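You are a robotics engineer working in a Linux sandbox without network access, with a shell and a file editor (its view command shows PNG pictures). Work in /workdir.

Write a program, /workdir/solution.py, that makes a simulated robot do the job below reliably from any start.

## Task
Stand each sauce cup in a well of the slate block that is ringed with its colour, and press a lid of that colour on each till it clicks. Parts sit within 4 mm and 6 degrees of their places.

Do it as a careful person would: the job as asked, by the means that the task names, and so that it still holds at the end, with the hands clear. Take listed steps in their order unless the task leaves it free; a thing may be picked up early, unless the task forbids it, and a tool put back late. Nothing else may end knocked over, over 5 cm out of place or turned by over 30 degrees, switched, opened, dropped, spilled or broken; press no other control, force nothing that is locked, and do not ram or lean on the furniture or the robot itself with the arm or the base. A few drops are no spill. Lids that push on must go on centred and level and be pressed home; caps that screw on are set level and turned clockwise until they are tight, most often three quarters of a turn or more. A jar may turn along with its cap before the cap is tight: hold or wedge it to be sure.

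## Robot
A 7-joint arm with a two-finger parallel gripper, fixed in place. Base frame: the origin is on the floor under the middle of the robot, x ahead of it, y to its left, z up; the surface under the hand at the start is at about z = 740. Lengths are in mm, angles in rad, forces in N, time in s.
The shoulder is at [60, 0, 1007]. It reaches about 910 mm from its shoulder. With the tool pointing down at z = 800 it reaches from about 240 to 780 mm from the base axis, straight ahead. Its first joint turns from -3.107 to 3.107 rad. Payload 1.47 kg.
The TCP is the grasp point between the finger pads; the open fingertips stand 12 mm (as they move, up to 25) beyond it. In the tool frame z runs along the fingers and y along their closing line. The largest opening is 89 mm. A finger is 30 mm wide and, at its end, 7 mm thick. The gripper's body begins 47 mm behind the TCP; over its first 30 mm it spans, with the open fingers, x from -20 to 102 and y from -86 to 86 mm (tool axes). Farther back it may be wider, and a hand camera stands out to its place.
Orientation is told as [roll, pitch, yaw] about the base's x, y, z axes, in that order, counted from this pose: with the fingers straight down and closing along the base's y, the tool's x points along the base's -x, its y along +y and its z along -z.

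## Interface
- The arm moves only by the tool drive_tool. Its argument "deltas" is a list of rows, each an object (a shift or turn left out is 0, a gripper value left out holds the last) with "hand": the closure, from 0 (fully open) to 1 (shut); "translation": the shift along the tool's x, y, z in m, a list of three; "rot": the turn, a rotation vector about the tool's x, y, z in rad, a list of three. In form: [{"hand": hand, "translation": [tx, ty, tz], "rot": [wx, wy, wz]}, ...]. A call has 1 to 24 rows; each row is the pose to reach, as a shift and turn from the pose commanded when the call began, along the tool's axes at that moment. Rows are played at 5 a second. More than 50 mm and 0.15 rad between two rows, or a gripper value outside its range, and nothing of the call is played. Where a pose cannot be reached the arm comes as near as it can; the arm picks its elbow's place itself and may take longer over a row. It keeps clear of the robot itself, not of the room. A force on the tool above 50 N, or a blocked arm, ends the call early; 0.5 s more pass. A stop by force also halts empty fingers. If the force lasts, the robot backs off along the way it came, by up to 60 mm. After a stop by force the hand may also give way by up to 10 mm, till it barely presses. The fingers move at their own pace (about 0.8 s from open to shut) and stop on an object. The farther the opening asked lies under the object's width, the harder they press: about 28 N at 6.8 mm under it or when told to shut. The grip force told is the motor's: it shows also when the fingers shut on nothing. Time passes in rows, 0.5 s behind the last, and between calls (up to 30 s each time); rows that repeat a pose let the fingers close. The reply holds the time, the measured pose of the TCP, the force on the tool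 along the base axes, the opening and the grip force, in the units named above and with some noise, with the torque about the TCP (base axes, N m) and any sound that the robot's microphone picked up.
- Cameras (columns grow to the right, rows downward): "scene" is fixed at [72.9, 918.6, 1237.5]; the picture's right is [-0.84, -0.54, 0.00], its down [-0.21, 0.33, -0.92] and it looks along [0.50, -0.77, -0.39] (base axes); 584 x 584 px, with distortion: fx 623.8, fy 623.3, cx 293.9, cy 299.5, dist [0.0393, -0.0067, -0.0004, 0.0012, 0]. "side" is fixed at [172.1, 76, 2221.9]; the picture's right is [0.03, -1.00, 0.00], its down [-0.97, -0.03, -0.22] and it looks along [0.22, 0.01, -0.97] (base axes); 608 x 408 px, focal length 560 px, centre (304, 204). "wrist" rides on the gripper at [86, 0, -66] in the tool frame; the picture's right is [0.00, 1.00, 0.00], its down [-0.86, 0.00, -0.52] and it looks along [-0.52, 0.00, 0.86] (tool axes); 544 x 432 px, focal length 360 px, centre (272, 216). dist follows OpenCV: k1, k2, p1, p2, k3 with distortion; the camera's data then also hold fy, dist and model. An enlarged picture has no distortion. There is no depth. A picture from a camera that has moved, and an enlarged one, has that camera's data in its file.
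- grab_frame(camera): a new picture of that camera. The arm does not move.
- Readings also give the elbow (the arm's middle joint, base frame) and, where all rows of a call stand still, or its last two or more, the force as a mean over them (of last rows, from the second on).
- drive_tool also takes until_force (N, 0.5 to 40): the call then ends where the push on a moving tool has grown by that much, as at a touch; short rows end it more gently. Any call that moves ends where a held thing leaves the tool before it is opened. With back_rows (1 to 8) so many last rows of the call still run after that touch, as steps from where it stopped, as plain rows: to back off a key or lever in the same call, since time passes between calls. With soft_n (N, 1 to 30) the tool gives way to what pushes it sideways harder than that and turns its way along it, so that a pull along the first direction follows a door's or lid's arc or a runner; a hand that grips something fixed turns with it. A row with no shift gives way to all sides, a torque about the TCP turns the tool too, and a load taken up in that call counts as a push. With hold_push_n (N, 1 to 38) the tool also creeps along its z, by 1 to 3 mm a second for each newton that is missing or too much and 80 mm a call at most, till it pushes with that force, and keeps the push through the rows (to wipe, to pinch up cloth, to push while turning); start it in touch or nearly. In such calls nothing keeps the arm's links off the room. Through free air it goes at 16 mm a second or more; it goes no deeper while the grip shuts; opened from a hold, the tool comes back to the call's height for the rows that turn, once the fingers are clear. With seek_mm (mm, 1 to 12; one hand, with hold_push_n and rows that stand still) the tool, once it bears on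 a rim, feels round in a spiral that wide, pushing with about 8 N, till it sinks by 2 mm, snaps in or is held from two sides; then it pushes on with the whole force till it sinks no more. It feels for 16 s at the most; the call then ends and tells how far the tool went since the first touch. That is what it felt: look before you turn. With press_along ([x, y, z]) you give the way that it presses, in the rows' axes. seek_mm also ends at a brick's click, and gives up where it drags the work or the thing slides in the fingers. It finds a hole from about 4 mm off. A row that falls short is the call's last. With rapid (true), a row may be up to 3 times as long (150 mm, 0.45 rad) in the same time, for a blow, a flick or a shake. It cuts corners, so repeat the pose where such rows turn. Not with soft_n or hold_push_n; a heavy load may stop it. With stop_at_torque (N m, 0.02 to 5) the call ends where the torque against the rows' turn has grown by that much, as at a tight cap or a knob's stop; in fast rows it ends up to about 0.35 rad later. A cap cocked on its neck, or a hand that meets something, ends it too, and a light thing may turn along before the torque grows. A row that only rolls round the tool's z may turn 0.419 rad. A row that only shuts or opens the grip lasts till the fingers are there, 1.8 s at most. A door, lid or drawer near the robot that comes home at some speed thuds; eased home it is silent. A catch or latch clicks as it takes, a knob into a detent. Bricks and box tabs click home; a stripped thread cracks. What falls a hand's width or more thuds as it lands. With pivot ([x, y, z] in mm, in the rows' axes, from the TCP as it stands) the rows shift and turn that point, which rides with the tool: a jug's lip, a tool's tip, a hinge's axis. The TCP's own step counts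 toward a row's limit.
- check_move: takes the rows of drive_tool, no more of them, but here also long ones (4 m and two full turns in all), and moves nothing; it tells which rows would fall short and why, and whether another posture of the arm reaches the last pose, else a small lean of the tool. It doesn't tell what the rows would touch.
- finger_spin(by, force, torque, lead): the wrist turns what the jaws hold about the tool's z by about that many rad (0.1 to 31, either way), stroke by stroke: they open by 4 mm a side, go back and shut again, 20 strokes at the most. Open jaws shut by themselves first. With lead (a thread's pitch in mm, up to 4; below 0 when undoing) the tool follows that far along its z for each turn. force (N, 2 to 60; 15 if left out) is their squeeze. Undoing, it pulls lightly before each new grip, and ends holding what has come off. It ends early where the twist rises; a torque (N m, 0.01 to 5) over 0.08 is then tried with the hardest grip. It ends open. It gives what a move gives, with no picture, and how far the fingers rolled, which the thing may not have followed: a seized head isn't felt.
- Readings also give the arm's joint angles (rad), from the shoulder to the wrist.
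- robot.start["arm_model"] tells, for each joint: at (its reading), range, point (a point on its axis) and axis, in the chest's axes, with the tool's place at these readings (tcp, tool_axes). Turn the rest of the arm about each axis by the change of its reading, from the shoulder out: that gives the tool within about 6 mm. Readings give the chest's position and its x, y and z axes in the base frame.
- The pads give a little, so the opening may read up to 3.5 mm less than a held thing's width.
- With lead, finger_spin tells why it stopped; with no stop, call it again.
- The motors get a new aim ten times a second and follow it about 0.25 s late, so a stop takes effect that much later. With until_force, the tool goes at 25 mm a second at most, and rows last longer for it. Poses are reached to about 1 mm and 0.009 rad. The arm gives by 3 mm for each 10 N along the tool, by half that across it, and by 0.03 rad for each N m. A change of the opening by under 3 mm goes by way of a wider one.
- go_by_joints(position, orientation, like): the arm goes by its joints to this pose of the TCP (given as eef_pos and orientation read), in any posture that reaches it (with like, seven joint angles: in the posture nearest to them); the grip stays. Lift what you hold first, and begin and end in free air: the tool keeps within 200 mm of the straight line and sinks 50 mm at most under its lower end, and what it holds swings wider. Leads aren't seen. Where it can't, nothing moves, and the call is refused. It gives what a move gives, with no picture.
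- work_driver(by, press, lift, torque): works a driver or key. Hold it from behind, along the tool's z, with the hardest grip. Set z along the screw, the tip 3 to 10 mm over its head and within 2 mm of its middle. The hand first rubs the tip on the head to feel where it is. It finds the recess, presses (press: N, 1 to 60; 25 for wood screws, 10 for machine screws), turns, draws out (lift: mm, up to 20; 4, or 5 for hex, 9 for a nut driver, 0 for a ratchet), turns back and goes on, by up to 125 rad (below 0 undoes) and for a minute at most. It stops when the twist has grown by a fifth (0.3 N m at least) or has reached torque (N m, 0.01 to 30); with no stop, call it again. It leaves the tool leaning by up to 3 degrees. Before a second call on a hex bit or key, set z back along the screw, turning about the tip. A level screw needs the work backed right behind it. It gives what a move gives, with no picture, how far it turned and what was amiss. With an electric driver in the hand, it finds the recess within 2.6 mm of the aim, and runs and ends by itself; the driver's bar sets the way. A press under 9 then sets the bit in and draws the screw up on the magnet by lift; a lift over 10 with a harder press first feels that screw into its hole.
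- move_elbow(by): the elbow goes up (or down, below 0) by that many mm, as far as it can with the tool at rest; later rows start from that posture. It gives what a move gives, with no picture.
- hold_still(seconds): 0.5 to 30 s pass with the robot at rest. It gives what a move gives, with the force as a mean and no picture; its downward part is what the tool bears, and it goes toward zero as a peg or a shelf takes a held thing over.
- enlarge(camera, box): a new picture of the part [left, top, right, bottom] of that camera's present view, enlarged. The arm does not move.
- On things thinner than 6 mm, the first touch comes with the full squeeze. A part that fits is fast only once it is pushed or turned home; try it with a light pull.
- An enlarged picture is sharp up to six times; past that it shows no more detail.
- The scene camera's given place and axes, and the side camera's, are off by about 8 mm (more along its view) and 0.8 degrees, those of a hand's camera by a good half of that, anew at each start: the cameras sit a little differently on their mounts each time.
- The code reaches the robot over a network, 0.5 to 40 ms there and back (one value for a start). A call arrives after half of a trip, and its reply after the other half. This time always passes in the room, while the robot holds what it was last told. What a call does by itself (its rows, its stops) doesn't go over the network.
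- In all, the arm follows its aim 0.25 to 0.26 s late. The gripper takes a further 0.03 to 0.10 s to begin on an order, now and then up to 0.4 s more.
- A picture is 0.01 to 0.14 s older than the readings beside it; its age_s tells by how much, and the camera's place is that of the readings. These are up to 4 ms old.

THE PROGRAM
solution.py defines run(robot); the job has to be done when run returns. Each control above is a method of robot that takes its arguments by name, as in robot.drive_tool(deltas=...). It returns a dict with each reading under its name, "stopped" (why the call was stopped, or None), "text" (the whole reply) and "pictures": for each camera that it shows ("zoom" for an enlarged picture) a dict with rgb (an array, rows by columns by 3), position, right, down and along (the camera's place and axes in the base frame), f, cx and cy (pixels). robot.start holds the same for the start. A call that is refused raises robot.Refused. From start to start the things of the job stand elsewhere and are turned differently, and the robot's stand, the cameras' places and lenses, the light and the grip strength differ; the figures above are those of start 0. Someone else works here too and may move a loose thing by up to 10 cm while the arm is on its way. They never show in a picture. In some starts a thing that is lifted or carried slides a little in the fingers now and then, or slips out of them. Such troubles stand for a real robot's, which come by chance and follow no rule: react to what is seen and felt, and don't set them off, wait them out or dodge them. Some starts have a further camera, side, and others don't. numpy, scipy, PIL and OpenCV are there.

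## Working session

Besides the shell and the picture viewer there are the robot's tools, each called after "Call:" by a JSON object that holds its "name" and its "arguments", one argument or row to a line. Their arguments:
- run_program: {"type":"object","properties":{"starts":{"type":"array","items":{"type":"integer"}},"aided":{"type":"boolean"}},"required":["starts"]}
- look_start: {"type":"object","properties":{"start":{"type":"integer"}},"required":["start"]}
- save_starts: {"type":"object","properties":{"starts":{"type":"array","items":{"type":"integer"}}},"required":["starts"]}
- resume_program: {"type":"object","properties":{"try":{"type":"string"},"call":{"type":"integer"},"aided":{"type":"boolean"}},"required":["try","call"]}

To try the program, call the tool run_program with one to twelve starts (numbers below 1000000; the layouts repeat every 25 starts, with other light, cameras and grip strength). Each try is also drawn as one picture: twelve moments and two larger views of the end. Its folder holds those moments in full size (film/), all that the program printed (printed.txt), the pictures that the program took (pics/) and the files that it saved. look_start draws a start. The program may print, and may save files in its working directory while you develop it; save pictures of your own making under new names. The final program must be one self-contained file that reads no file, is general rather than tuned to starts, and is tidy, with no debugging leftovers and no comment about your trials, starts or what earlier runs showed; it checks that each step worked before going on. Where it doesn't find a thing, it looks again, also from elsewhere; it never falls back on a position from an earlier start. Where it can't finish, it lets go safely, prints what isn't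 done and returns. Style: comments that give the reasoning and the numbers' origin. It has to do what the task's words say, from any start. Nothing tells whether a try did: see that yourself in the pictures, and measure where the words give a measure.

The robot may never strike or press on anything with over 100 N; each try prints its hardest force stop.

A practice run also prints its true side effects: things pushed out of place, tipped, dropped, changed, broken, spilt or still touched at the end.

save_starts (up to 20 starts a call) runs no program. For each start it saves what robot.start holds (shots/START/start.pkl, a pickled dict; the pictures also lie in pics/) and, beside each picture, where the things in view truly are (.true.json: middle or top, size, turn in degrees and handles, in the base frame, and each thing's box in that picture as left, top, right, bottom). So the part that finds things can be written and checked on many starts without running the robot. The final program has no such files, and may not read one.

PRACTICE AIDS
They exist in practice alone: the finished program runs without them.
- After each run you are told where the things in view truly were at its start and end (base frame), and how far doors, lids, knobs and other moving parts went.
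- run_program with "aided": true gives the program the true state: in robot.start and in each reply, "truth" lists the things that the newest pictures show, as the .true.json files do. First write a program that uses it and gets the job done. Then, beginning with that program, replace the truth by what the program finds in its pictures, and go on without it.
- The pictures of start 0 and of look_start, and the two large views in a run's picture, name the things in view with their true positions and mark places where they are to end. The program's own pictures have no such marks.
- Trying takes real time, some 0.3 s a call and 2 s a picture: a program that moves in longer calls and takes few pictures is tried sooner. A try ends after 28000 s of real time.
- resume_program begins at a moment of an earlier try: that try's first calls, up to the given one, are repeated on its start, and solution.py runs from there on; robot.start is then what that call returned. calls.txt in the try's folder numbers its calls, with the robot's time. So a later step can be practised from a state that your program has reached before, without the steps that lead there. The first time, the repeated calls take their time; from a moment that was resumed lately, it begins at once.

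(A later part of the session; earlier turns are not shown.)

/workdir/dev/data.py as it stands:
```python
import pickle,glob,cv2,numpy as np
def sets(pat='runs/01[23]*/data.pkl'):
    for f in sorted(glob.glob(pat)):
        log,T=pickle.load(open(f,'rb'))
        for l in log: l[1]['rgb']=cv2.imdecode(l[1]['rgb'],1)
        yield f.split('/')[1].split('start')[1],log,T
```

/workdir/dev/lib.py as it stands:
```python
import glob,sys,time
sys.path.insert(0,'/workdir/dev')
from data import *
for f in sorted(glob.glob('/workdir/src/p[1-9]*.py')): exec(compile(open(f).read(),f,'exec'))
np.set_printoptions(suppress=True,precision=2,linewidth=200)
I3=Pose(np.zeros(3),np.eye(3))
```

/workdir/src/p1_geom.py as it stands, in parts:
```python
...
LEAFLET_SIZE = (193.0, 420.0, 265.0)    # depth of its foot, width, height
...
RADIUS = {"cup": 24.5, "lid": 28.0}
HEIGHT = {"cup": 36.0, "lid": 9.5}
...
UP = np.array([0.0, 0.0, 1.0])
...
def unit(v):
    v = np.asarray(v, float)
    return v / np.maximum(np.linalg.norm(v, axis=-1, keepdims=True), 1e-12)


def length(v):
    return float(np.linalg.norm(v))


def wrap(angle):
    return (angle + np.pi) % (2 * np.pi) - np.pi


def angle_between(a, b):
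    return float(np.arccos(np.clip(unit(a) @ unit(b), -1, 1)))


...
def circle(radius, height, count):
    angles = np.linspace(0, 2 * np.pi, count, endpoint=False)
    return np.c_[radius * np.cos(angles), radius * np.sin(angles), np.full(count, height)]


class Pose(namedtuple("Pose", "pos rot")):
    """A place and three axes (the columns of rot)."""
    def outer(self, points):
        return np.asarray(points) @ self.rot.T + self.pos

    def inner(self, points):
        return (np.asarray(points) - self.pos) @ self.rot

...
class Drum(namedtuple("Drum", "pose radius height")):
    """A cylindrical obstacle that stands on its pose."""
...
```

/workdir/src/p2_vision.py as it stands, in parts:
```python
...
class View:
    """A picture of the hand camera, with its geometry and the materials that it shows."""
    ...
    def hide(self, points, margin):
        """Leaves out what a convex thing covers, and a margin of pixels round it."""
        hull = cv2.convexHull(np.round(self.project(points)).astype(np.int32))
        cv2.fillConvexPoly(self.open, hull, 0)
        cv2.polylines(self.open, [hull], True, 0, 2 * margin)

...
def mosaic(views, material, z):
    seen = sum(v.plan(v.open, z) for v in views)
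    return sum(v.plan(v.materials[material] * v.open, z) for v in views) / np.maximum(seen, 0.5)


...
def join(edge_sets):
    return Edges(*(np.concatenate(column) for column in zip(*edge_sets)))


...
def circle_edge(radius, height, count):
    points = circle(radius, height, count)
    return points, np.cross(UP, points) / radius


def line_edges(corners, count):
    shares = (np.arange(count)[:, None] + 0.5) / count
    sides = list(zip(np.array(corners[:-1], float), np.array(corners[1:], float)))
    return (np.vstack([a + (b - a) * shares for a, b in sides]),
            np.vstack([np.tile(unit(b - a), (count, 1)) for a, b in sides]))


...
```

View /workdir/dev/m.png

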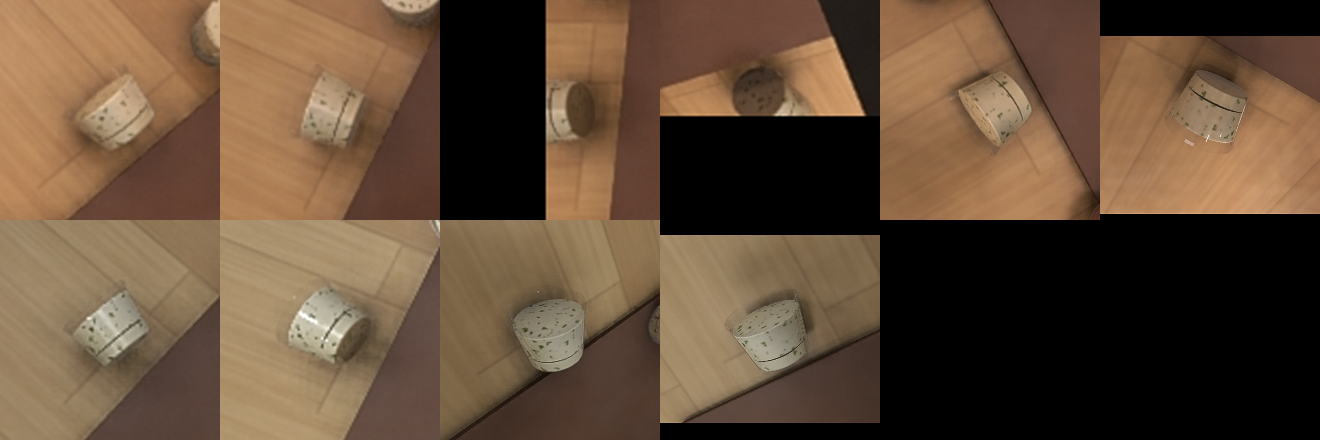

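```bash
cd /workdir && cat > src/p3_parts.py <<'E'

# --------------------------------------------------------------------------- cups and lids

# Circles that show as edges, as (radius, height). A cup is clear: what shows is its sauce.
SAUCE_TOP, CUP_FOOT = (22.15, 29.4), (18.5, 1.2)
LID_TOP, LID_FOOT = (28.1, 8.4), (28.1, 0.2)
RECESS_TOP, RECESS_FOOT = (23.0, 9.5), (22.0, 7.7)
ENDS = {"cup": (CUP_FOOT, SAUCE_TOP), "lid": (LID_FOOT, LID_TOP)}
LYING_TILT = np.pi / 2 - np.arctan2(RADIUS["cup"] - CUP_FOOT[0], HEIGHT["cup"])


class Part(namedtuple("Part", "kind colour pose")):
    """A cup or a lid; its pose lies in the middle of its underside."""

    @property
    def middle(self):
        return self.pose.outer(UP * HEIGHT[self.kind] / 2)

    @property
    def tilt(self):
        return angle_between(self.pose.axis, UP)

    @property
    def solid(self):
        return Drum(self.pose, RADIUS[self.kind], HEIGHT[self.kind])

    @property
    def skin(self):
        """Points round its lower and upper edge."""
        return self.pose.outer(np.vstack([circle(ENDS[self.kind][0][0], 0, 24),
                                          circle(RADIUS[self.kind], HEIGHT[self.kind], 24)]))

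    def __str__(self):
        return f"{self.colour} {self.kind}"


def cone_edges(foot, top, eye, foot_count, top_count):
    """The edges of a cut cone that are in sight from the eye: its two ends and its flanks."""
    flare = (top[0] - foot[0]) / (top[1] - foot[1])
    # The wall faces the eye within this angle on either side of the eye's bearing.
    cosine = (foot[0] + flare * (eye[2] - foot[1])) / max(length(eye[:2]), 1e-6)
    half_angle, bearing = np.arccos(np.clip(cosine, -1, 1)), np.arctan2(eye[1], eye[0])
    edges = []
    for end, count, open_to_eye in ((foot, foot_count, eye[2] < foot[1]), (top, top_count, eye[2] > top[1])):
        points, tangents = circle_edge(*end, count)
        near = np.abs(wrap(np.arctan2(points[:, 1], points[:, 0]) - bearing)) < half_angle
        edges.append((points[near | open_to_eye], tangents[near | open_to_eye]))
    if abs(cosine) < 0.4:
        for angle in (bearing - half_angle, bearing + half_angle):
            ends = [(r * np.cos(angle), r * np.sin(angle), z) for r, z in (foot, top)]
            edges.append(line_edges(ends, 1 + int((top[1] - foot[1]) * length(unit(eye)[:2]) / 4)))
    return edges


def stacked(edges):
    return tuple(np.vstack(column) for column in zip(*edges))


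def cup_outline(pose, view):
    eye = pose.inner(view.pose.pos)
    # From above, the foot lies in the cup's own shade and is given fewer points.
    return stacked(cone_edges(CUP_FOOT, SAUCE_TOP, eye, 20 if unit(eye)[2] > 0.6 else 40, 56))


def lid_outline(pose, view):
    eye = pose.inner(view.pose.pos)
    edges = cone_edges(LID_FOOT, LID_TOP, eye, 56, 56)
    if eye[2] > HEIGHT["lid"]:
        edges += [circle_edge(*RECESS_TOP, 20), circle_edge(*RECESS_FOOT, 20)]
    return stacked(edges)


OUTLINES = {"cup": cup_outline, "lid": lid_outline}


def coloured_spots(views, z):
    """Where a part-sized patch of a lid's colour stands out; as (score, colour, place)."""
    ticks = np.arange(-22, 23) * PLAN_STEP
    radius = np.hypot(*np.meshgrid(ticks, ticks))
    core, halo = radius < 17, (radius > 34) & (radius < 44)
    kernel = np.float32(core / core.sum() - 0.7 * halo / halo.sum())
    scores = np.array([cv2.filter2D(mosaic(views, c, z), -1, kernel) for c in COLOURS])
    best = scores.max(axis=0)
    spots = []
    while True:
        _, score, _, cell = cv2.minMaxLoc(best)
        if score < 0.15:
            return spots
        spots.append((score, COLOURS[scores[:, cell[1], cell[0]].argmax()],
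                      np.r_[PLAN_ORIGIN + np.array(cell) * PLAN_STEP, z]))
        cv2.circle(best, cell, int(34 / PLAN_STEP), 0, -1)
E
cat > dev/t_det.py <<'E'
from lib import *
C=pickle.load(open('dev/cal.pkl','rb'))
def colour_of(n): return 'red' if n.startswith(('red','hot')) else 'yellow' if n.startswith(('yellow','must')) else 'cream'
def hide_leaflet(v,L):
    h=LEAFLET_SIZE[1]/2
    v.hide(L.outer([(0,h,0),(0,-h,0),(134,h,265),(134,-h,265),(193,h,0),(193,-h,0)]),3)
if __name__=='__main__':
  for n,log,T in sets():
    wood,e,b,L=C[n]; e=Pose(*e); L=Pose(*L)
    S=[View(l[1],Pose(*l[2]),l[3],e,wood) for l in log[:5]]
    for v in S: hide_leaflet(v,L)
    sp=coloured_spots(S,762)
    P=[t for t in T if t['name'].endswith(('sauce cup','cup lid'))]
    out=[]
    for s,c,p in sp:
        t=min(P,key=lambda t:length((t['centre']-p)[:2])); d=length((t['centre']-p)[:2])
        out.append(f"{s:.2f}{c[0]}"+(f"{t['name'][-3]}{d:.0f}" if d<25 and c==colour_of(t['name']) else f"!{p[:2]}"))
    print(n,len(P),' '.join(out))
E
python3 dev/t_det.py
```

```text
1 12 1.00rl1 1.00rl3 1.00yl1 1.00yc4 1.00cc2 1.00cl1 1.00rc1 1.00cc5 0.98rc8 0.98cl8 0.97c![534. 704.] 0.96cl3 0.96c![662. 696.] 0.88cc4 0.81c![ 190. -678.] 0.77c![ 270. -796.] 0.77c![ 418. -798.] 0.63c![ 188. -644.] 0.60c![ 384. -804.] 0.58c![ 190. -610.] 0.53c![ 304. -794.] 0.52c![ 338. -796.] 0.50c![ 290. -826.] 0.48c![630. 684.] 0.42c![ 372. -836.] 0.41c![ 188. -576.] 0.37c![ 202. -710.] 0.36c![ 316. -850.] 0.35r![614.  -8.] 0.35r![ 580. -102.] 0.34c![ 668. -106.] 0.34c![ 150. -568.] 0.34c![ 724. -320.] 0.34r![660. -18.] 0.34c![616. -92.] 0.34r![616. -42.] 0.33y![554.  30.] 0.33c![606.  56.] 0.33c![652.  78.] 0.33c![ 156. -632.] 0.33c![532. -44.] 0.33c![578. -30.] 0.33r![ 534. -126.] 0.33r![534. -90.] 0.33c![654.  42.]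 0.32y![550.  82.] 0.32c![ 450. -786.] 0.31c![530. -10.] 0.31r![176. 388.] 0.30r![650. -52.] 0.30c![618.  88.] 0.30c![ 638. -132.] 0.30y![522.  62.] 0.30c![566. 692.] 0.29r![ 568. -134.] 0.28r![ 178. -320.] 0.26c![ 664. -222.] 0.25r![ 156. -532.] 0.22c![562. -62.] 0.20r![172. 328.] 0.19r![ 180. -368.] 0.19c![576.   4.] 0.19r![ 190. -534.] 0.17y![520.  28.] 0.16c![ 446. -134.] 0.15c![ 604. -128.] 0.15c![522. 736.]
12 12 1.00rl2 1.00cc3 1.00yc6 1.00rl14 1.00cc7 1.00cc7 0.99cl4 0.99cl3 0.98yl8 0.98cl3 0.96rc5 0.86rc7 0.77c![ 742. -598.] 0.73c![ 690. -710.] 0.62c![ 186. -540.] 0.56c![ 728. -630.] 0.55c![ 708. -672.] 0.55c![ 446. -806.] 0.55c![ 524. -740.] 0.55c![ 486. -772.] 0.55c![ 226. -756.] 0.55c![ 550. -718.] 0.55c![ 246. -786.] 0.55c![ 188. -698.] 0.55c![ 656. -692.] 0.54c![ 576. -696.] 0.54c![ 150. -530.] 0.54c![ 208. -726.] 0.53c![ 266. -814.] 0.53c![ 406. -606.] 0.53c![ 254. -606.] 0.53c![ 360. -606.] 0.53c![ 316. -606.] 0.52c![ 474. -602.] 0.51c![ 644. -602.] 0.51c![ 512. -602.] 0.51c![ 590. -602.] 0.51c![ 548. -602.] 0.51c![ 688. -602.] 0.50c![ 440. -604.] 0.47c![ 184. -574.] 0.46c![ 220. -608.] 0.46c![ 420. -828.] 0.45c![ 628. -672.] 0.44c![ 284. -844.] 0.42c![ 170. -668.] 0.40c![ 594. -666.] 0.37c![ 286. -624.] 0.36c![ 394. -850.] 0.36c![ 186. -610.] 0.35r![718. 262.] 0.35c![648.  78.] 0.35y![724.  66.] 0.35c![640. 244.] 0.34c![600.  60.] 0.34r![642. 164.] 0.34c![680. 146.] 0.34c![720. 184.] 0.34c![588. 242.] 0.34r![676. 230.] 0.34c![614. 274.] 0.34c![628. 106.] 0.34r![592. 162.] 0.33c![ 450. -772.] 0.33c![ 490. -738.] 0.33c![ 616. -624.] 0.33c![720. 146.] 0.33r![678. 266.] 0.33c![614. 218.] 0.33c![ 150. -640.] 0.32y![682. 100.] 0.31y![690.  60.] 0.31c![596.  94.] 0.31c![ 666. -628.] 0.31c![678. 180.] 0.31c![ 338. -632.] 0.31c![ 150. -566.] 0.31c![ 382. -632.] 0.31c![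 570. -630.] 0.30y![722. 100.] 0.30c![ 492. -632.] 0.30c![ 530. -632.] 0.30c![ 458. -634.] 0.30c![ 424. -636.] 0.30c![ 318. -850.] 0.30c![ 354. -850.] 0.30c![ 374. -822.] 0.30c![ 336. -820.] 0.30c![ 302. -814.] 0.30c![ 400. -800.] 0.30c![ 356. -792.] 0.30c![ 322. -786.] 0.30c![ 284. -784.] 0.30c![ 382. -770.] 0.30c![ 416. -768.] 0.30c![ 344. -760.] 0.30c![ 264. -756.] 0.30c![ 304. -756.] 0.30c![ 436. -740.] 0.30c![ 370. -738.] 0.30c![ 326. -730.] 0.30c![ 284. -728.] 0.30c![ 404. -728.] 0.30c![ 244. -726.] 0.30c![ 462. -718.] 0.30c![ 352. -708.] 0.30c![ 508. -708.] 0.30c![ 430. -706.] 0.30c![ 306. -702.] 0.30c![ 264. -698.] 0.30c![ 386. -698.] 0.30c![ 226. -696.] 0.30c![ 480. -688.] 0.30c![ 534. -686.] 0.30c![ 332. -680.] 0.30c![ 412. -676.] 0.30c![ 448. -676.] 0.30c![ 286. -672.] 0.30c![ 366. -670.] 0.30c![ 206. -668.] 0.30c![ 246. -668.] 0.30c![ 506. -666.] 0.30c![ 560. -664.] 0.30c![ 674. -662.] 0.30c![ 152. -606.] 0.29r![716. 228.] 0.26c![632.  46.] 0.22c![494. -18.] 0.21c![472. -48.] 0.21r![602. 128.] 0.19c![722. -50.] 0.19c![ 490. -152.] 0.18c![988. -98.] 0.18c![472.  16.] 0.16c![ 514. -208.] 0.16c![ 520. -174.] 0.16c![ 284. -588.] 0.15rl20
102 12 1.00yc0 1.00rc1 1.00cl4 0.99rl1 0.99cl2 0.99rl11 0.99cl6 0.96c![988. 330.] 0.95c![ 772. -690.] 0.94c![ 190. -550.] 0.93rc5 0.92cc7 0.92c![578. 798.] 0.89cc5 0.87c![ 992. -322.] 0.84yl9 0.80c![ 664. -694.] 0.79c![ 312. -696.] 0.72cc5 0.62c![ 982. -356.] 0.59c![986. 406.] 0.59c![ 632. -706.] 0.57c![ 984. -248.] 0.56c![ 344. -708.] 0.55c![ 544. -694.] 0.55c![ 354. -748.] 0.55c![ 396. -798.] 0.55c![ 572. -796.] 0.55c![ 614. -750.] 0.55c![ 588. -694.] 0.54c![ 740. -678.] 0.54c![ 498. -694.] 0.54c![ 460. -694.] 0.53c![ 420. -696.] 0.53c![ 376. -696.] 0.50c![ 548. -822.] 0.49c![ 418. -824.] 0.48c![ 984. -288.] 0.47c![ 384. -766.]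 0.44c![ 582. -762.] 0.41c![ 528. -850.] 0.41c![ 978. -390.] 0.40c![ 440. -850.] 0.37c![ 160. -532.] 0.36y![544. 156.] 0.36y![584. 122.] 0.35c![ 986. -180.] 0.35r![626.  72.] 0.34c![584.  38.] 0.33r![538. -22.] 0.33r![668.  72.] 0.33r![628.  38.] 0.32r![590. -24.] 0.32c![580.  76.] 0.32c![630.  -6.] 0.32r![666.  36.] 0.31c![668. -44.] 0.31r![564. -52.] 0.31c![ 398. -722.] 0.31c![646. 112.] 0.31c![546.  36.] 0.31c![544.  74.] 0.31c![664. 158.] 0.31c![ 520. -720.] 0.31y![584. 158.] 0.31c![ 202. -582.] 0.30c![622. 140.] 0.30c![666.  -8.] 0.30c![ 440. -724.] 0.30c![ 566. -720.] 0.30c![ 478. -724.] 0.30c![ 514. -818.] 0.30c![ 476. -850.] 0.30c![ 458. -820.] 0.30c![ 484. -798.] 0.30c![ 436. -794.] 0.30c![ 534. -790.] 0.30c![ 462. -772.] 0.30c![ 504. -770.] 0.30c![ 418. -764.] 0.30c![ 546. -758.] 0.29y![542. 122.] 0.27r![564.   0.] 0.27c![624. -40.] 0.27c![678. 126.] 0.25c![976. 362.] 0.24c![562. -96.] 0.23c![976. 298.] 0.19c![ 730. -280.] 0.18r![ 428. -196.] 0.17c![632. 174.] 0.17c![ 322. -734.] 0.17c![ 646. -738.] 0.16y![462. -88.] 0.15r![200. 360.]
103 12 1.00rl2 1.00yl3 1.00cc4 1.00rc1 1.00cc6 1.00cc10 1.00yc6 1.00rl13 1.00cl4 0.99cl7 0.98cl5 0.97c![582. 798.] 0.88rc5 0.85c![ 990. -400.] 0.81c![ 790. -702.] 0.80c![1000. -328.] 0.80c![ 190. -574.] 0.79c![ 290. -694.] 0.77c![988. 354.] 0.77c![ 744. -692.] 0.76c![1000.  318.] 0.73c![ 680. -696.] 0.73c![ 988. -366.] 0.72c![ 992. -262.] 0.70c![ 190. -520.] 0.62c![ 988. -296.] 0.60c![ 150. -512.] 0.59c![ 322. -706.] 0.56c![ 648. -708.] 0.55c![ 366. -786.] 0.55c![ 336. -750.] 0.55c![ 608. -778.] 0.55c![ 598. -694.] 0.55c![ 480. -694.] 0.55c![ 640. -742.] 0.55c![ 584. -804.] 0.55c![ 550. -694.] 0.54c![ 994. -186.] 0.54c![ 388. -812.] 0.54c![ 440. -694.] 0.54c![ 514. -696.] 0.53c![986. 402.] 0.53c![ 406. -696.] 0.53c![ 370. -696.] 0.53c![980.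 290.] 0.50c![230. 604.] 0.46c![ 168. -548.] 0.46c![ 560. -830.] 0.45c![ 712. -680.] 0.45c![ 990. -228.] 0.44c![ 410. -838.] 0.37r![622.  60.] 0.36c![570.  28.] 0.36c![532.  54.] 0.36c![622. -20.] 0.36c![232. 548.] 0.36r![672.  64.] 0.36y![544. 156.] 0.36r![540. -20.] 0.35c![622. 136.] 0.35c![668. -44.] 0.35r![590. -32.] 0.35c![564.  82.] 0.35c![370. 766.] 0.35c![668. 156.] 0.34c![668.  -8.] 0.34c![668. 120.] 0.33c![ 532. -850.] 0.33r![558. -52.] 0.33r![660.  32.] 0.33r![646.  86.] 0.33c![ 606. -744.] 0.32y![586. 124.] 0.32c![ 370. -752.] 0.31c![636. 168.] 0.31c![ 574. -720.] 0.30c![ 460. -722.] 0.30c![ 424. -726.] 0.30c![ 442. -850.] 0.30c![ 478. -850.] 0.30c![ 504. -828.] 0.30c![ 460. -820.] 0.30c![ 428. -808.] 0.30c![ 532. -808.] 0.30c![ 486. -798.] 0.30c![ 454. -786.] 0.30c![ 406. -782.] 0.30c![ 554. -782.] 0.30c![ 514. -778.] 0.30c![ 480. -764.] 0.30c![ 432. -760.] 0.30c![ 536. -752.] 0.30c![ 502. -738.] 0.29y![544. 120.] 0.29c![ 202. -606.] 0.29y![584. 158.] 0.28c![1034.  320.] 0.28c![252. 630.] 0.28c![634. -52.] 0.26c![ 802. -670.] 0.25c![ 778. -734.] 0.24r![626.  26.] 0.24c![ 726. -186.] 0.24c![570. 830.] 0.24c![368. 732.] 0.23c![286. 616.] 0.21c![282. 582.] 0.19c![404. 770.] 0.19c![272. 658.] 0.19c![ 454. -384.] 0.18c![430. -86.] 0.18rl21 0.17c![ 726. -134.] 0.17r![592.   2.] 0.17c![ 630. -678.] 0.16c![ 304. -736.] 0.16c![ 494. -122.] 0.15c![ 488. -390.] 0.15c![560. -96.]
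106 12 1.00rl8 1.00yc2 1.00rc5 1.00cl5 1.00rc5 1.00yl5 1.00cc7 1.00cc11 1.00cc3 1.00rl2 1.00cl13 0.99cl5 0.87c![604. 758.] 0.80c![ 238. -608.] 0.79c![ 624. -744.] 0.78c![ 350. -744.] 0.70c![592. 790.] 0.69c![ 226. -576.] 0.60c![ 196. -558.] 0.58c![ 592. -756.] 0.56c![636. 746.] 0.55c![ 376. -778.] 0.55c![ 582. -790.] 0.55c![ 402. -810.] 0.54c![ 502. -742.] 0.54c![ 538. -742.] 0.54c![ 424. -742.] 0.54c![ 466. -742.] 0.53c![ 384. -742.] 0.53c![ 558. -816.] 0.50c![ 230. -542.] 0.45c![ 424. -836.] 0.42c![ 536. -842.] 0.36r![676.  20.] 0.35r![724.   4.] 0.35c![672.  84.] 0.35c![676. -64.] 0.35c![718. -96.] 0.35r![640. -84.] 0.35c![720. 102.] 0.34c![636. -12.] 0.34r![678. -14.] 0.34r![588. -74.] 0.34c![634.  24.] 0.33c![698.  62.] 0.33c![718. -60.] 0.33c![588.   2.] 0.33y![606. 112.] 0.32c![688. 116.] 0.32r![ 612. -104.] 0.31y![638. 100.] 0.31c![ 570. -730.] 0.30y![604.  64.] 0.30c![ 444. -770.] 0.30c![680. -98.] 0.30c![ 410. -776.] 0.30c![ 456. -850.] 0.30c![ 484. -772.] 0.30r![614. -50.] 0.30c![ 520. -772.] 0.30c![ 492. -850.] 0.30c![ 474. -820.] 0.30c![ 510. -820.] 0.30c![ 442. -806.] 0.28c![ 250. -640.] 0.25y![580.  90.] 0.25y![640.  66.] 0.22c![732.  70.] 0.21c![ 762. -170.] 0.19y![ 550. -370.] 0.17c![ 682. -286.] 0.17r![ 490. -248.] 0.15c![ 656. -732.]
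107 12 1.00rl4 1.00cc4 1.00rc3 1.00cc5 1.00cl4 0.99yc7 0.99cl5 0.99cc7 0.99cl7 0.99rc9 0.97rl7 0.91c![ 188. -552.] 0.89c![ 990. -314.] 0.79c![ 268. -648.] 0.77c![984. 332.] 0.75c![ 776. -646.] 0.74c![ 760. -684.] 0.71yl9 0.63c![ 702. -648.] 0.61c![ 736. -656.] 0.59c![ 300. -660.] 0.57c![ 668. -654.] 0.56c![ 160. -532.] 0.56c![ 978. -346.] 0.55c![ 468. -646.] 0.55c![ 564. -646.] 0.55c![ 588. -768.] 0.55c![ 646. -704.] 0.55c![ 342. -734.] 0.55c![ 400. -802.] 0.55c![ 550. -810.] 0.55c![ 366. -762.] 0.55c![ 318. -706.] 0.55c![ 622. -730.] 0.55c![ 522. -646.] 0.55c![ 394. -646.] 0.54c![ 634. -646.] 0.54c![ 430. -646.] 0.54c![ 358. -646.] 0.54c![ 598. -648.] 0.48c![ 978. -390.] 0.48c![ 982. -280.] 0.48c![ 422. -828.] 0.46c![ 980. -226.] 0.44c![ 526. -836.] 0.41c![ 982. -192.] 0.38c![ 554. -776.] 0.36c![ 448. -850.] 0.35c![ 496. -668.] 0.34c![ 400. -766.] 0.33r![382. 144.] 0.33c![ 588. -732.] 0.32r![506. 136.] 0.32c![ 200. -584.] 0.31c![ 332. -672.] 0.31r![422. 144.] 0.31c![448.  98.] 0.31r![532. 112.] 0.31c![454. 178.] 0.31c![506. 190.] 0.30c![406. 100.] 0.30c![472. 216.] 0.30c![ 376. -676.] 0.30c![ 494. -850.] 0.30r![514.  82.] 0.30c![ 412. -676.] 0.30c![ 542. -674.] 0.30c![ 448. -676.] 0.30c![ 470. -824.] 0.30c![ 502. -810.] 0.30c![ 444. -802.] 0.30c![ 476. -788.] 0.30c![ 520. -780.] 0.30c![ 434. -768.] 0.30c![ 494. -758.] 0.30c![ 532. -748.] 0.30c![ 460. -746.] 0.30c![ 418. -736.] 0.30c![ 384. -732.] 0.30c![ 506. -726.] 0.30c![ 554. -722.] 0.30c![ 444. -714.] 0.30c![ 478. -706.] 0.30c![ 354. -702.] 0.30c![ 600. -700.] 0.30c![232. 596.] 0.30c![410.  64.] 0.30r![480. 114.] 0.29r![380. 178.] 0.28r![420. 180.] 0.27c![446.  64.] 0.26c![ 326. -634.] 0.26c![236. 634.] 0.22r![506. 456.] 0.22c![474. 150.] 0.19c![ 678. -688.] 0.19c![508.  44.] 0.18c![ 984. -158.] 0.18c![ 286. -692.]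 0.17c![1022. -302.] 0.16r![478.  80.] 0.15y![480. -98.] 0.15r![ 544. -250.]
108 12 1.00cl4 1.00rl5 1.00cc6 1.00cl5 1.00yl8 0.99cc4 0.99yc2 0.99cc7 0.99rl13 0.97cl4 0.95rc4 0.93c![ 774. -694.] 0.89rc4 0.78c![ 664. -698.] 0.77c![ 300. -700.] 0.76c![ 236. -626.] 0.67c![ 740. -684.] 0.61c![ 222. -594.] 0.60c![ 192. -574.] 0.57c![ 632. -710.] 0.56c![ 322. -726.] 0.55c![ 578. -796.] 0.55c![ 612. -758.] 0.55c![ 390. -806.] 0.55c![ 364. -776.] 0.53c![592. 794.] 0.53c![ 420. -696.] 0.53c![ 570. -698.] 0.53c![ 508. -698.] 0.53c![ 454. -698.] 0.53c![ 386. -698.] 0.52c![ 350. -698.] 0.50c![ 554. -822.] 0.48c![ 152. -532.] 0.47c![ 236. -562.] 0.47c![ 352. -744.] 0.46c![ 412. -832.] 0.44c![ 604. -690.] 0.43c![ 186. -540.] 0.41c![ 534. -850.] 0.38c![662. 150.] 0.37c![ 538. -716.] 0.37c![716. 156.] 0.37c![630.  82.] 0.37c![682. -10.] 0.36r![718.  88.] 0.36c![682. 182.] 0.36r![672.  76.] 0.36c![590.  58.] 0.36c![736.  -4.] 0.35r![600. -14.] 0.35c![688. 126.] 0.35c![708. -38.] 0.35c![704.  16.] 0.35r![650. -22.] 0.35c![1018.  324.] 0.35y![586. 160.] 0.34r![718.  52.] 0.33c![ 578. -760.] 0.33c![ 480. -720.] 0.33c![642.  50.] 0.32y![610. 116.] 0.32c![612.  32.] 0.32c![ 442. -850.] 0.32r![624. -46.] 0.31r![684.  44.] 0.31c![ 510. -142.] 0.31c![ 600. -724.] 0.30y![626. 160.] 0.30c![ 436. -728.] 0.30c![ 398. -730.] 0.30c![ 478. -850.] 0.30c![ 506. -830.] 0.30c![ 460. -820.] 0.30c![ 430. -802.] 0.30c![ 526. -802.] 0.30c![ 488. -800.] 0.30c![ 458. -782.] 0.30c![ 408. -776.] 0.30c![ 546. -774.] 0.30c![ 508. -772.] 0.30c![ 478. -754.] 0.30c![ 510. -738.] 0.30c![ 222. -530.] 0.28r![638.  10.] 0.26y![576. 126.] 0.24c![ 644. -742.] 0.20c![ 248. -658.] 0.20c![ 502. -286.] 0.19y![ 744. -148.] 0.18c![ 474. -178.] 0.18r![ 878. -186.] 0.17y![ 754. -110.] 0.16c![ 540. -680.] 0.16c![ 806. -682.] 0.15c![ 488.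 -112.]
110 12 1.00yl4 1.00rl3 1.00cc2 1.00cl4 1.00cl11 1.00yc6 1.00rl4 1.00rc5 1.00cc3 1.00cc5 1.00cl8 1.00rc2 0.96c![ 190. -552.] 0.92c![1002. -320.] 0.82c![988. 322.] 0.80c![650. 702.] 0.79c![574. 788.] 0.79c![ 390. -790.] 0.79c![ 578. -792.] 0.72c![576. 704.] 0.68c![764. 700.] 0.64c![586. 756.] 0.63c![986. 384.] 0.62c![986. 266.] 0.60c![618. 714.] 0.58c![ 422. -802.] 0.58c![ 546. -804.] 0.57c![ 990. -352.] 0.54c![ 454. -790.] 0.54c![ 498. -790.] 0.45c![ 428. -836.] 0.44c![732. 688.] 0.43c![ 538. -838.] 0.39c![620. 748.] 0.37c![250. 642.] 0.36y![616. -40.] 0.35y![570. -16.] 0.34c![426. -52.] 0.33c![424. -14.] 0.32c![ 202. -584.] 0.32r![506. -50.] 0.32c![546. -80.] 0.32r![422.  24.] 0.32c![ 578. -122.] 0.31c![494.   4.] 0.31y![614.  -6.] 0.31c![ 476. -816.] 0.31c![582. -82.] 0.31r![468.  38.] 0.31c![250. 568.] 0.31r![506. -86.] 0.30r![470. -46.] 0.30c![ 542. -120.] 0.30r![470. -88.] 0.30c![ 460. -850.] 0.30c![ 506. -850.] 0.30c![536. -12.] 0.30r![444.  66.] 0.29c![540.  24.] 0.28c![248. 608.] 0.27c![970. 352.] 0.26c![238. 536.] 0.26c![508.  36.] 0.25c![988. 418.] 0.24r![452.   6.] 0.23r![410.  56.] 0.22c![368. 674.] 0.22c![396. -70.] 0.22y![568. -50.] 0.21r![514. 812.] 0.20c![ 488. -458.] 0.20r![380. 712.] 0.19c![ 990. -288.] 0.19c![ 980. -392.] 0.19c![562. 820.] 0.17r![ 666. -376.] 0.17r![524. 756.] 0.16y![ 522. -254.] 0.16c![272. 534.] 0.16c![392.  -2.]
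112 12 1.00rl3 1.00cc4 1.00rl12 1.00cc9 1.00yc5 1.00cc4 0.99yl7 0.99cl2 0.98cl4 0.96cl3 0.92rc7 0.89c![ 992. -324.] 0.89rc7 0.89c![ 188. -562.] 0.83c![1002. -116.] 0.76c![ 812. -596.] 0.74c![ 772. -694.] 0.70c![ 220. -600.] 0.69c![ 990. -148.] 0.56c![ 252. -612.] 0.55c![ 454. -598.] 0.55c![ 798. -632.] 0.55c![ 320. -598.] 0.55c![ 356. -598.] 0.55c![ 304. -702.] 0.55c![ 352. -760.] 0.55c![ 266. -656.] 0.55c![ 380. -794.] 0.55c![ 574. -792.] 0.55c![ 614. -748.] 0.55c![ 654. -704.] 0.55c![ 330. -734.] 0.54c![ 284. -598.] 0.54c![ 502. -598.] 0.54c![ 556. -598.] 0.54c![ 740. -676.] 0.54c![ 392. -598.] 0.54c![ 744. -598.] 0.54c![ 634. -596.] 0.54c![ 702. -598.] 0.53c![ 592. -598.] 0.52c![ 668. -594.] 0.52c![ 550. -818.] 0.52c![ 980. -356.] 0.51c![ 402. -820.] 0.51c![ 778. -600.] 0.50c![ 676. -678.] 0.50c![ 778. -660.] 0.49c![ 980. -292.] 0.47c![ 980. -244.] 0.43c![ 708. -660.] 0.42c![ 420. -850.] 0.42c![ 528. -844.] 0.42c![ 298. -668.] 0.40c![ 422. -616.] 0.40c![ 620. -714.] 0.40c![ 580. -758.] 0.39c![ 986. -182.] 0.39c![ 980. -396.] 0.39c![1014.  -84.] 0.37y![724.  68.] 0.36c![640. 244.] 0.35r![722. 250.] 0.35r![642. 164.] 0.35c![614. 276.] 0.35c![646.  82.] 0.35c![728. 170.] 0.34y![686. 104.] 0.34c![678. 180.] 0.34y![722. 102.] 0.34r![676. 230.] 0.34r![676. 266.] 0.34c![612. 218.] 0.34c![ 528. -620.] 0.33c![680. 146.] 0.33r![620. 136.] 0.33c![582. 242.] 0.33r![592. 170.] 0.32y![690.  60.] 0.31c![ 678. -642.] 0.31r![708. 218.] 0.31c![ 480. -624.] 0.30c![ 386. -758.] 0.30c![ 338. -700.] 0.30c![ 614. -624.] 0.30c![618.  52.] 0.30c![ 436. -818.] 0.30c![ 374. -628.] 0.30c![ 302. -628.] 0.30c![ 760. -630.] 0.30c![ 338. -628.] 0.30c![ 574. -628.] 0.30c![ 724. -626.] 0.30c![ 456. -850.] 0.30c![ 492. -850.] 0.30c![ 474. -820.] 0.30c![ 508. -816.] 0.30c![ 456. -790.] 0.30c![ 530. -790.]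 0.30c![ 414. -788.] 0.30c![ 490. -786.] 0.30c![ 436. -762.] 0.30c![ 512. -760.] 0.30c![ 470. -758.] 0.30c![ 546. -756.] 0.30c![ 412. -736.] 0.30c![ 492. -732.] 0.30c![ 448. -730.] 0.30c![ 364. -728.] 0.30c![ 526. -728.] 0.30c![ 564. -726.] 0.30c![ 392. -708.] 0.30c![ 426. -704.] 0.30c![ 470. -704.] 0.30c![ 504. -700.] 0.30c![ 586. -700.] 0.30c![ 544. -698.] 0.30c![ 368. -682.] 0.30c![ 614. -680.] 0.30c![ 448. -678.] 0.30c![ 404. -676.] 0.30c![ 482. -672.] 0.30c![ 566. -672.] 0.30c![ 522. -670.] 0.30c![ 332. -666.] 0.30c![ 644. -662.] 0.30c![ 426. -650.] 0.30c![714. 138.] 0.29c![618. 102.] 0.27c![586.  78.] 0.26r![708. 282.] 0.24c![236. 632.] 0.23c![494. -14.] 0.23c![ 156. -548.] 0.21c![ 500. -216.] 0.19c![376. 796.] 0.19c![472. -48.] 0.18c![ 346. -198.] 0.18c![ 480. -110.] 0.17c![668. -22.] 0.17c![724. -50.] 0.17c![ 234. -642.] 0.17c![ 522. -182.] 0.16c![280. 684.] 0.16c![ 486. -150.] 0.16c![330. 366.]
116 12 1.00cc6 1.00rl6 1.00cc13 1.00cl10 0.99cl6 0.99yc5 0.98cl6 0.97yl7 0.96cc5 0.93rc8 0.90c![ 778. -696.] 0.87c![ 996. -394.] 0.86rl12 0.85c![578. 798.] 0.83c![1004. -108.] 0.80c![ 190. -586.] 0.79c![ 280. -692.] 0.79rc6 0.78c![ 996. -332.] 0.77c![ 744. -688.] 0.77c![ 992. -268.] 0.77c![ 994. -232.] 0.76c![ 674. -696.] 0.73c![ 184. -552.] 0.67c![ 994. -180.] 0.67c![ 994. -142.] 0.63c![ 150. -532.] 0.57c![ 312. -704.] 0.56c![ 642. -708.] 0.55c![ 546. -694.] 0.55c![ 320. -742.] 0.55c![ 360. -790.] 0.55c![ 626. -754.] 0.55c![ 600. -784.] 0.55c![ 594. -694.] 0.55c![ 360. -692.] 0.55c![ 452. -692.] 0.55c![ 510. -694.] 0.55c![ 576. -810.] 0.54c![ 404. -692.] 0.53c![ 382. -816.] 0.44c![ 554. -836.] 0.44c![ 352. -756.] 0.43c![ 404. -844.] 0.43c![1016.  -76.] 0.40c![ 980. -300.] 0.38c![ 480. -712.] 0.35r![622.  52.] 0.35y![548. 160.] 0.34c![582.  34.] 0.34c![622. 136.] 0.34r![590.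 -26.] 0.34c![ 720. -164.] 0.34c![564.  82.] 0.33r![674.  60.] 0.33c![676. 136.] 0.33r![540. -18.] 0.33c![ 710. -684.] 0.32c![626. -12.] 0.32c![ 978. -364.] 0.32c![668. -44.] 0.32c![646. 166.] 0.32y![584. 120.] 0.32r![640.  82.] 0.32c![532.  52.] 0.31c![628. -46.] 0.31r![568. -52.] 0.31c![ 426. -718.] 0.31c![670. -10.] 0.31c![ 382. -718.] 0.30c![ 572. -720.] 0.30r![650.  30.] 0.30c![ 522. -850.] 0.30c![ 438. -850.] 0.30c![ 474. -850.] 0.30c![ 496. -824.] 0.30c![ 456. -820.] 0.30c![ 422. -814.] 0.30c![ 528. -812.] 0.30c![ 478. -794.] 0.30c![ 444. -788.] 0.30c![ 400. -786.] 0.30c![ 550. -786.] 0.30c![ 510. -782.] 0.30c![ 466. -762.] 0.30c![ 422. -760.] 0.30c![ 572. -760.] 0.30c![ 532. -756.] 0.30c![ 386. -754.] 0.30c![ 498. -750.] 0.30c![ 606. -726.] 0.29y![582. 158.] 0.28y![544. 122.] 0.26r![570.   2.] 0.24r![ 430. -372.] 0.23c![ 202. -618.] 0.19r![530. 798.] 0.19c![ 658. -740.] 0.19c![ 836. -190.] 0.19c![652. 652.] 0.18r![ 410. -232.] 0.17c![ 804. -674.] 0.16c![ 152. -566.] 0.16c![1000. -428.] 0.16c![ 680. -310.] 0.16c![598.  78.] 0.16c![ 286. -726.] 0.15cl25
117 12 1.00rl8 1.00cl4 1.00rc2 1.00rc1 1.00rl4 1.00cc7 1.00cl3 1.00cl11 1.00cc7 1.00cc7 0.94yl6 0.92c![776. 700.] 0.87yc8 0.85c![990. 318.] 0.84c![ 190. -558.] 0.80c![ 588. -790.] 0.80c![576. 798.] 0.80c![ 384. -790.] 0.79c![660. 704.] 0.79c![1000. -318.] 0.75c![984. 394.] 0.74c![742. 694.] 0.73c![ 990. -352.] 0.72c![ 984. -386.] 0.72c![576. 704.] 0.70c![982. 284.] 0.68c![984. 352.] 0.62c![588. 766.] 0.60c![ 556. -802.] 0.58c![628. 716.] 0.57c![ 416. -802.] 0.55c![620. 750.] 0.55c![ 454. -790.] 0.55c![ 518. -790.] 0.47c![ 980. -290.] 0.46c![ 486. -802.] 0.45c![ 420. -836.] 0.44c![ 546. -836.] 0.41c![568. 738.] 0.36r![626. -30.] 0.35r![674. -50.] 0.35c![588. -32.] 0.35c![622.  28.] 0.34c![ 622. -124.] 0.34c![ 676. -124.]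 0.34r![ 584. -146.] 0.34c![564. -72.] 0.33c![668.  54.] 0.33r![628. -64.] 0.32c![ 648. -100.] 0.32c![532. -44.] 0.32r![ 538. -126.] 0.32r![ 584. -110.] 0.32y![566.  62.] 0.32c![666.  20.] 0.32y![580.  16.] 0.32r![658. -18.] 0.32c![ 648. -154.] 0.30c![ 452. -850.] 0.30c![ 514. -850.] 0.30y![546.  18.] 0.29r![ 552. -158.] 0.28c![ 202. -590.] 0.28c![556. -18.] 0.28r![516. 816.] 0.28c![632.  62.] 0.26y![534.  50.] 0.25c![1034. -320.] 0.24r![524. 754.] 0.24r![378. 708.] 0.24c![980. 214.] 0.23r![196. 574.] 0.21c![986. 428.] 0.21c![ 556. -224.] 0.21c![564. 830.] 0.20c![708. 688.] 0.20c![608. 688.] 0.18c![ 388. -370.] 0.17c![704. -22.] 0.16c![528.  98.] 0.16cl24 0.16y![ 438. -128.] 0.16c![ 482. -296.] 0.15c![ 480. -242.] 0.15r![428. 794.]
120 12 1.00rl3 1.00cl2 1.00yl4 1.00cc4 1.00cc3 1.00rc5 1.00cc7 1.00cl3 0.99cl11 0.98rl8 0.90c![ 998. -326.] 0.87c![ 192. -560.] 0.86rc5 0.85c![988. 180.] 0.84c![782. 702.] 0.82c![996. 324.] 0.80c![662. 702.] 0.79c![574. 798.] 0.79c![ 384. -792.] 0.76c![ 590. -796.] 0.73c![982. 378.] 0.72c![576. 702.] 0.70c![250. 616.] 0.70c![984. 274.] 0.67c![ 990. -406.] 0.63c![ 986. -358.] 0.63c![586. 766.] 0.62c![750. 690.] 0.59c![630. 714.] 0.57c![ 416. -804.] 0.55c![620. 748.] 0.54c![ 558. -808.] 0.53c![ 496. -792.] 0.52c![ 452. -794.] 0.51c![238. 584.] 0.49c![982. 214.] 0.48c![ 530. -788.] 0.47c![270. 644.] 0.45c![428. -36.] 0.45c![296. 670.] 0.44c![568. 736.] 0.44c![ 422. -838.] 0.43c![224. 530.] 0.43c![ 552. -842.] 0.42c![ 422. -120.] 0.40c![526. -74.] 0.40c![410. -88.] 0.39c![370. 672.] 0.38c![ 392. -138.] 0.37c![448.  12.] 0.37c![482. -10.] 0.36r![472. -70.] 0.35y![558.  16.] 0.34r![ 472. -124.] 0.34r![498. -96.] 0.34y![514.   2.] 0.34r![446. -92.] 0.33c![ 574. -100.] 0.33c![568. -58.] 0.32c![ 540. -106.] 0.31c![ 518. -820.] 0.31c![ 474. -820.] 0.30c![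 454. -850.] 0.30c![ 492. -850.] 0.29y![532. -28.] 0.26y![566. -18.] 0.26c![250. 552.] 0.26c![970. 346.] 0.25c![608. 688.] 0.24c![284. 522.] 0.24c![ 618. -776.] 0.23c![368. 638.] 0.23c![336. 674.] 0.22y![528.  34.] 0.21c![ 986. -294.] 0.20c![ 204. -592.] 0.19c![1028.  312.] 0.19c![562. 830.] 0.17r![706.  40.] 0.17c![ 378. -368.] 0.17r![394. -32.] 0.16cl23 0.15c![212. 562.]
121 12 1.00yl6 1.00rl5 1.00rc1 1.00cc3 1.00cl2 1.00cc1 1.00cc6 1.00rc3 0.99cl4 0.99cl8 0.97rl8 0.97yc4 0.94c![990. 312.] 0.92c![ 996. -322.] 0.91c![774. 696.] 0.79c![578. 786.] 0.78c![ 384. -792.] 0.78c![ 574. -794.] 0.75c![652. 702.] 0.72c![578. 702.] 0.65c![ 192. -566.] 0.62c![590. 754.] 0.57c![620. 714.] 0.56c![ 416. -804.] 0.55c![ 542. -806.] 0.54c![978. 344.] 0.53c![ 480. -792.] 0.49c![ 514. -786.] 0.48c![ 446. -786.] 0.47c![978. 386.] 0.46c![742. 684.] 0.46c![ 984. -354.] 0.44c![ 422. -838.] 0.43c![ 534. -840.] 0.41c![ 980. -398.] 0.40c![402.  20.] 0.37c![624. 748.] 0.33c![456. -90.] 0.33r![478.  12.] 0.33r![ 494. -132.] 0.33c![536. -58.] 0.33r![440. -26.] 0.33r![436.  10.] 0.32r![530. -92.] 0.32r![ 530. -128.] 0.32c![510. -30.] 0.32c![562. -30.] 0.31c![410. -64.] 0.31c![ 412. -102.] 0.31c![ 458. -818.] 0.31c![ 502. -818.] 0.31r![492. -90.] 0.30c![ 470. -850.] 0.28r![474. -24.] 0.28c![532.  -4.] 0.26c![566. 818.] 0.26r![ 158. -522.] 0.23c![678. 680.] 0.22c![644. 558.] 0.21c![458. -56.] 0.21c![562. 734.] 0.20c![ 748. -426.] 0.19c![ 974. -296.] 0.18c![ 602. -774.] 0.18c![ 470. -230.] 0.18c![400.  54.] 0.17r![ 684. -234.] 0.17c![ 352. -780.] 0.17c![ 728. -272.] 0.16r![ 692. -146.] 0.15c![ 204. -598.] 0.15c![968. 286.]
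122 12 1.00rl4 1.00yl2 1.00rc0 1.00cc1 1.00cc2 0.99cc5 0.99cl4 0.99cl12 0.99rc8 0.99yc9 0.96cl2 0.93c![1000. -322.] 0.87c![ 988. -396.] 0.84c![772. 698.] 0.83rl1 0.81c![1002.  332.] 0.80c![580. 804.] 0.79c![670. 704.] 0.78c![ 372. -790.] 0.78c![ 590. -792.] 0.72c![580. 704.] 0.69c![990. 300.] 0.67c![988. 378.] 0.62c![592. 772.] 0.59c![638. 716.] 0.58c![ 558. -804.] 0.58c![ 404. -802.] 0.55c![ 990. -362.] 0.55c![626. 754.] 0.55c![580. 740.] 0.54c![ 458. -790.] 0.54c![ 494. -790.] 0.48c![ 528. -786.] 0.47c![ 192. -580.] 0.45c![740. 686.] 0.45c![ 410. -836.] 0.43c![ 548. -838.] 0.37r![624. -52.] 0.36c![ 622. -146.] 0.36c![ 676. -146.] 0.36r![672. -68.] 0.36c![584. -84.] 0.35c![530. -74.] 0.35r![ 588. -152.] 0.35c![664.  36.] 0.35c![666.   0.] 0.35c![580. -46.] 0.35c![626.  -4.] 0.35r![628. -86.] 0.34c![ 646. -120.] 0.34r![ 542. -164.] 0.34c![ 642. -174.] 0.34y![586.   8.] 0.34r![ 544. -130.] 0.33y![542.  32.] 0.33c![630.  40.] 0.32r![656. -36.] 0.31y![542.  -4.] 0.31c![612. 692.] 0.31c![ 516. -818.] 0.31c![546. -42.] 0.30c![ 476. -820.] 0.30c![ 442. -850.] 0.30c![ 494. -850.] 0.29y![576.  42.] 0.28r![ 576. -118.] 0.27r![ 570. -184.] 0.26r![530. 758.] 0.23c![ 426. -776.] 0.22c![ 170. -554.] 0.22c![992. 412.] 0.19c![ 394. -234.] 0.18c![464. -62.] 0.17c![568. 836.] 0.17c![468.   6.] 0.16c![416.  56.] 0.16r![382. 716.]
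```

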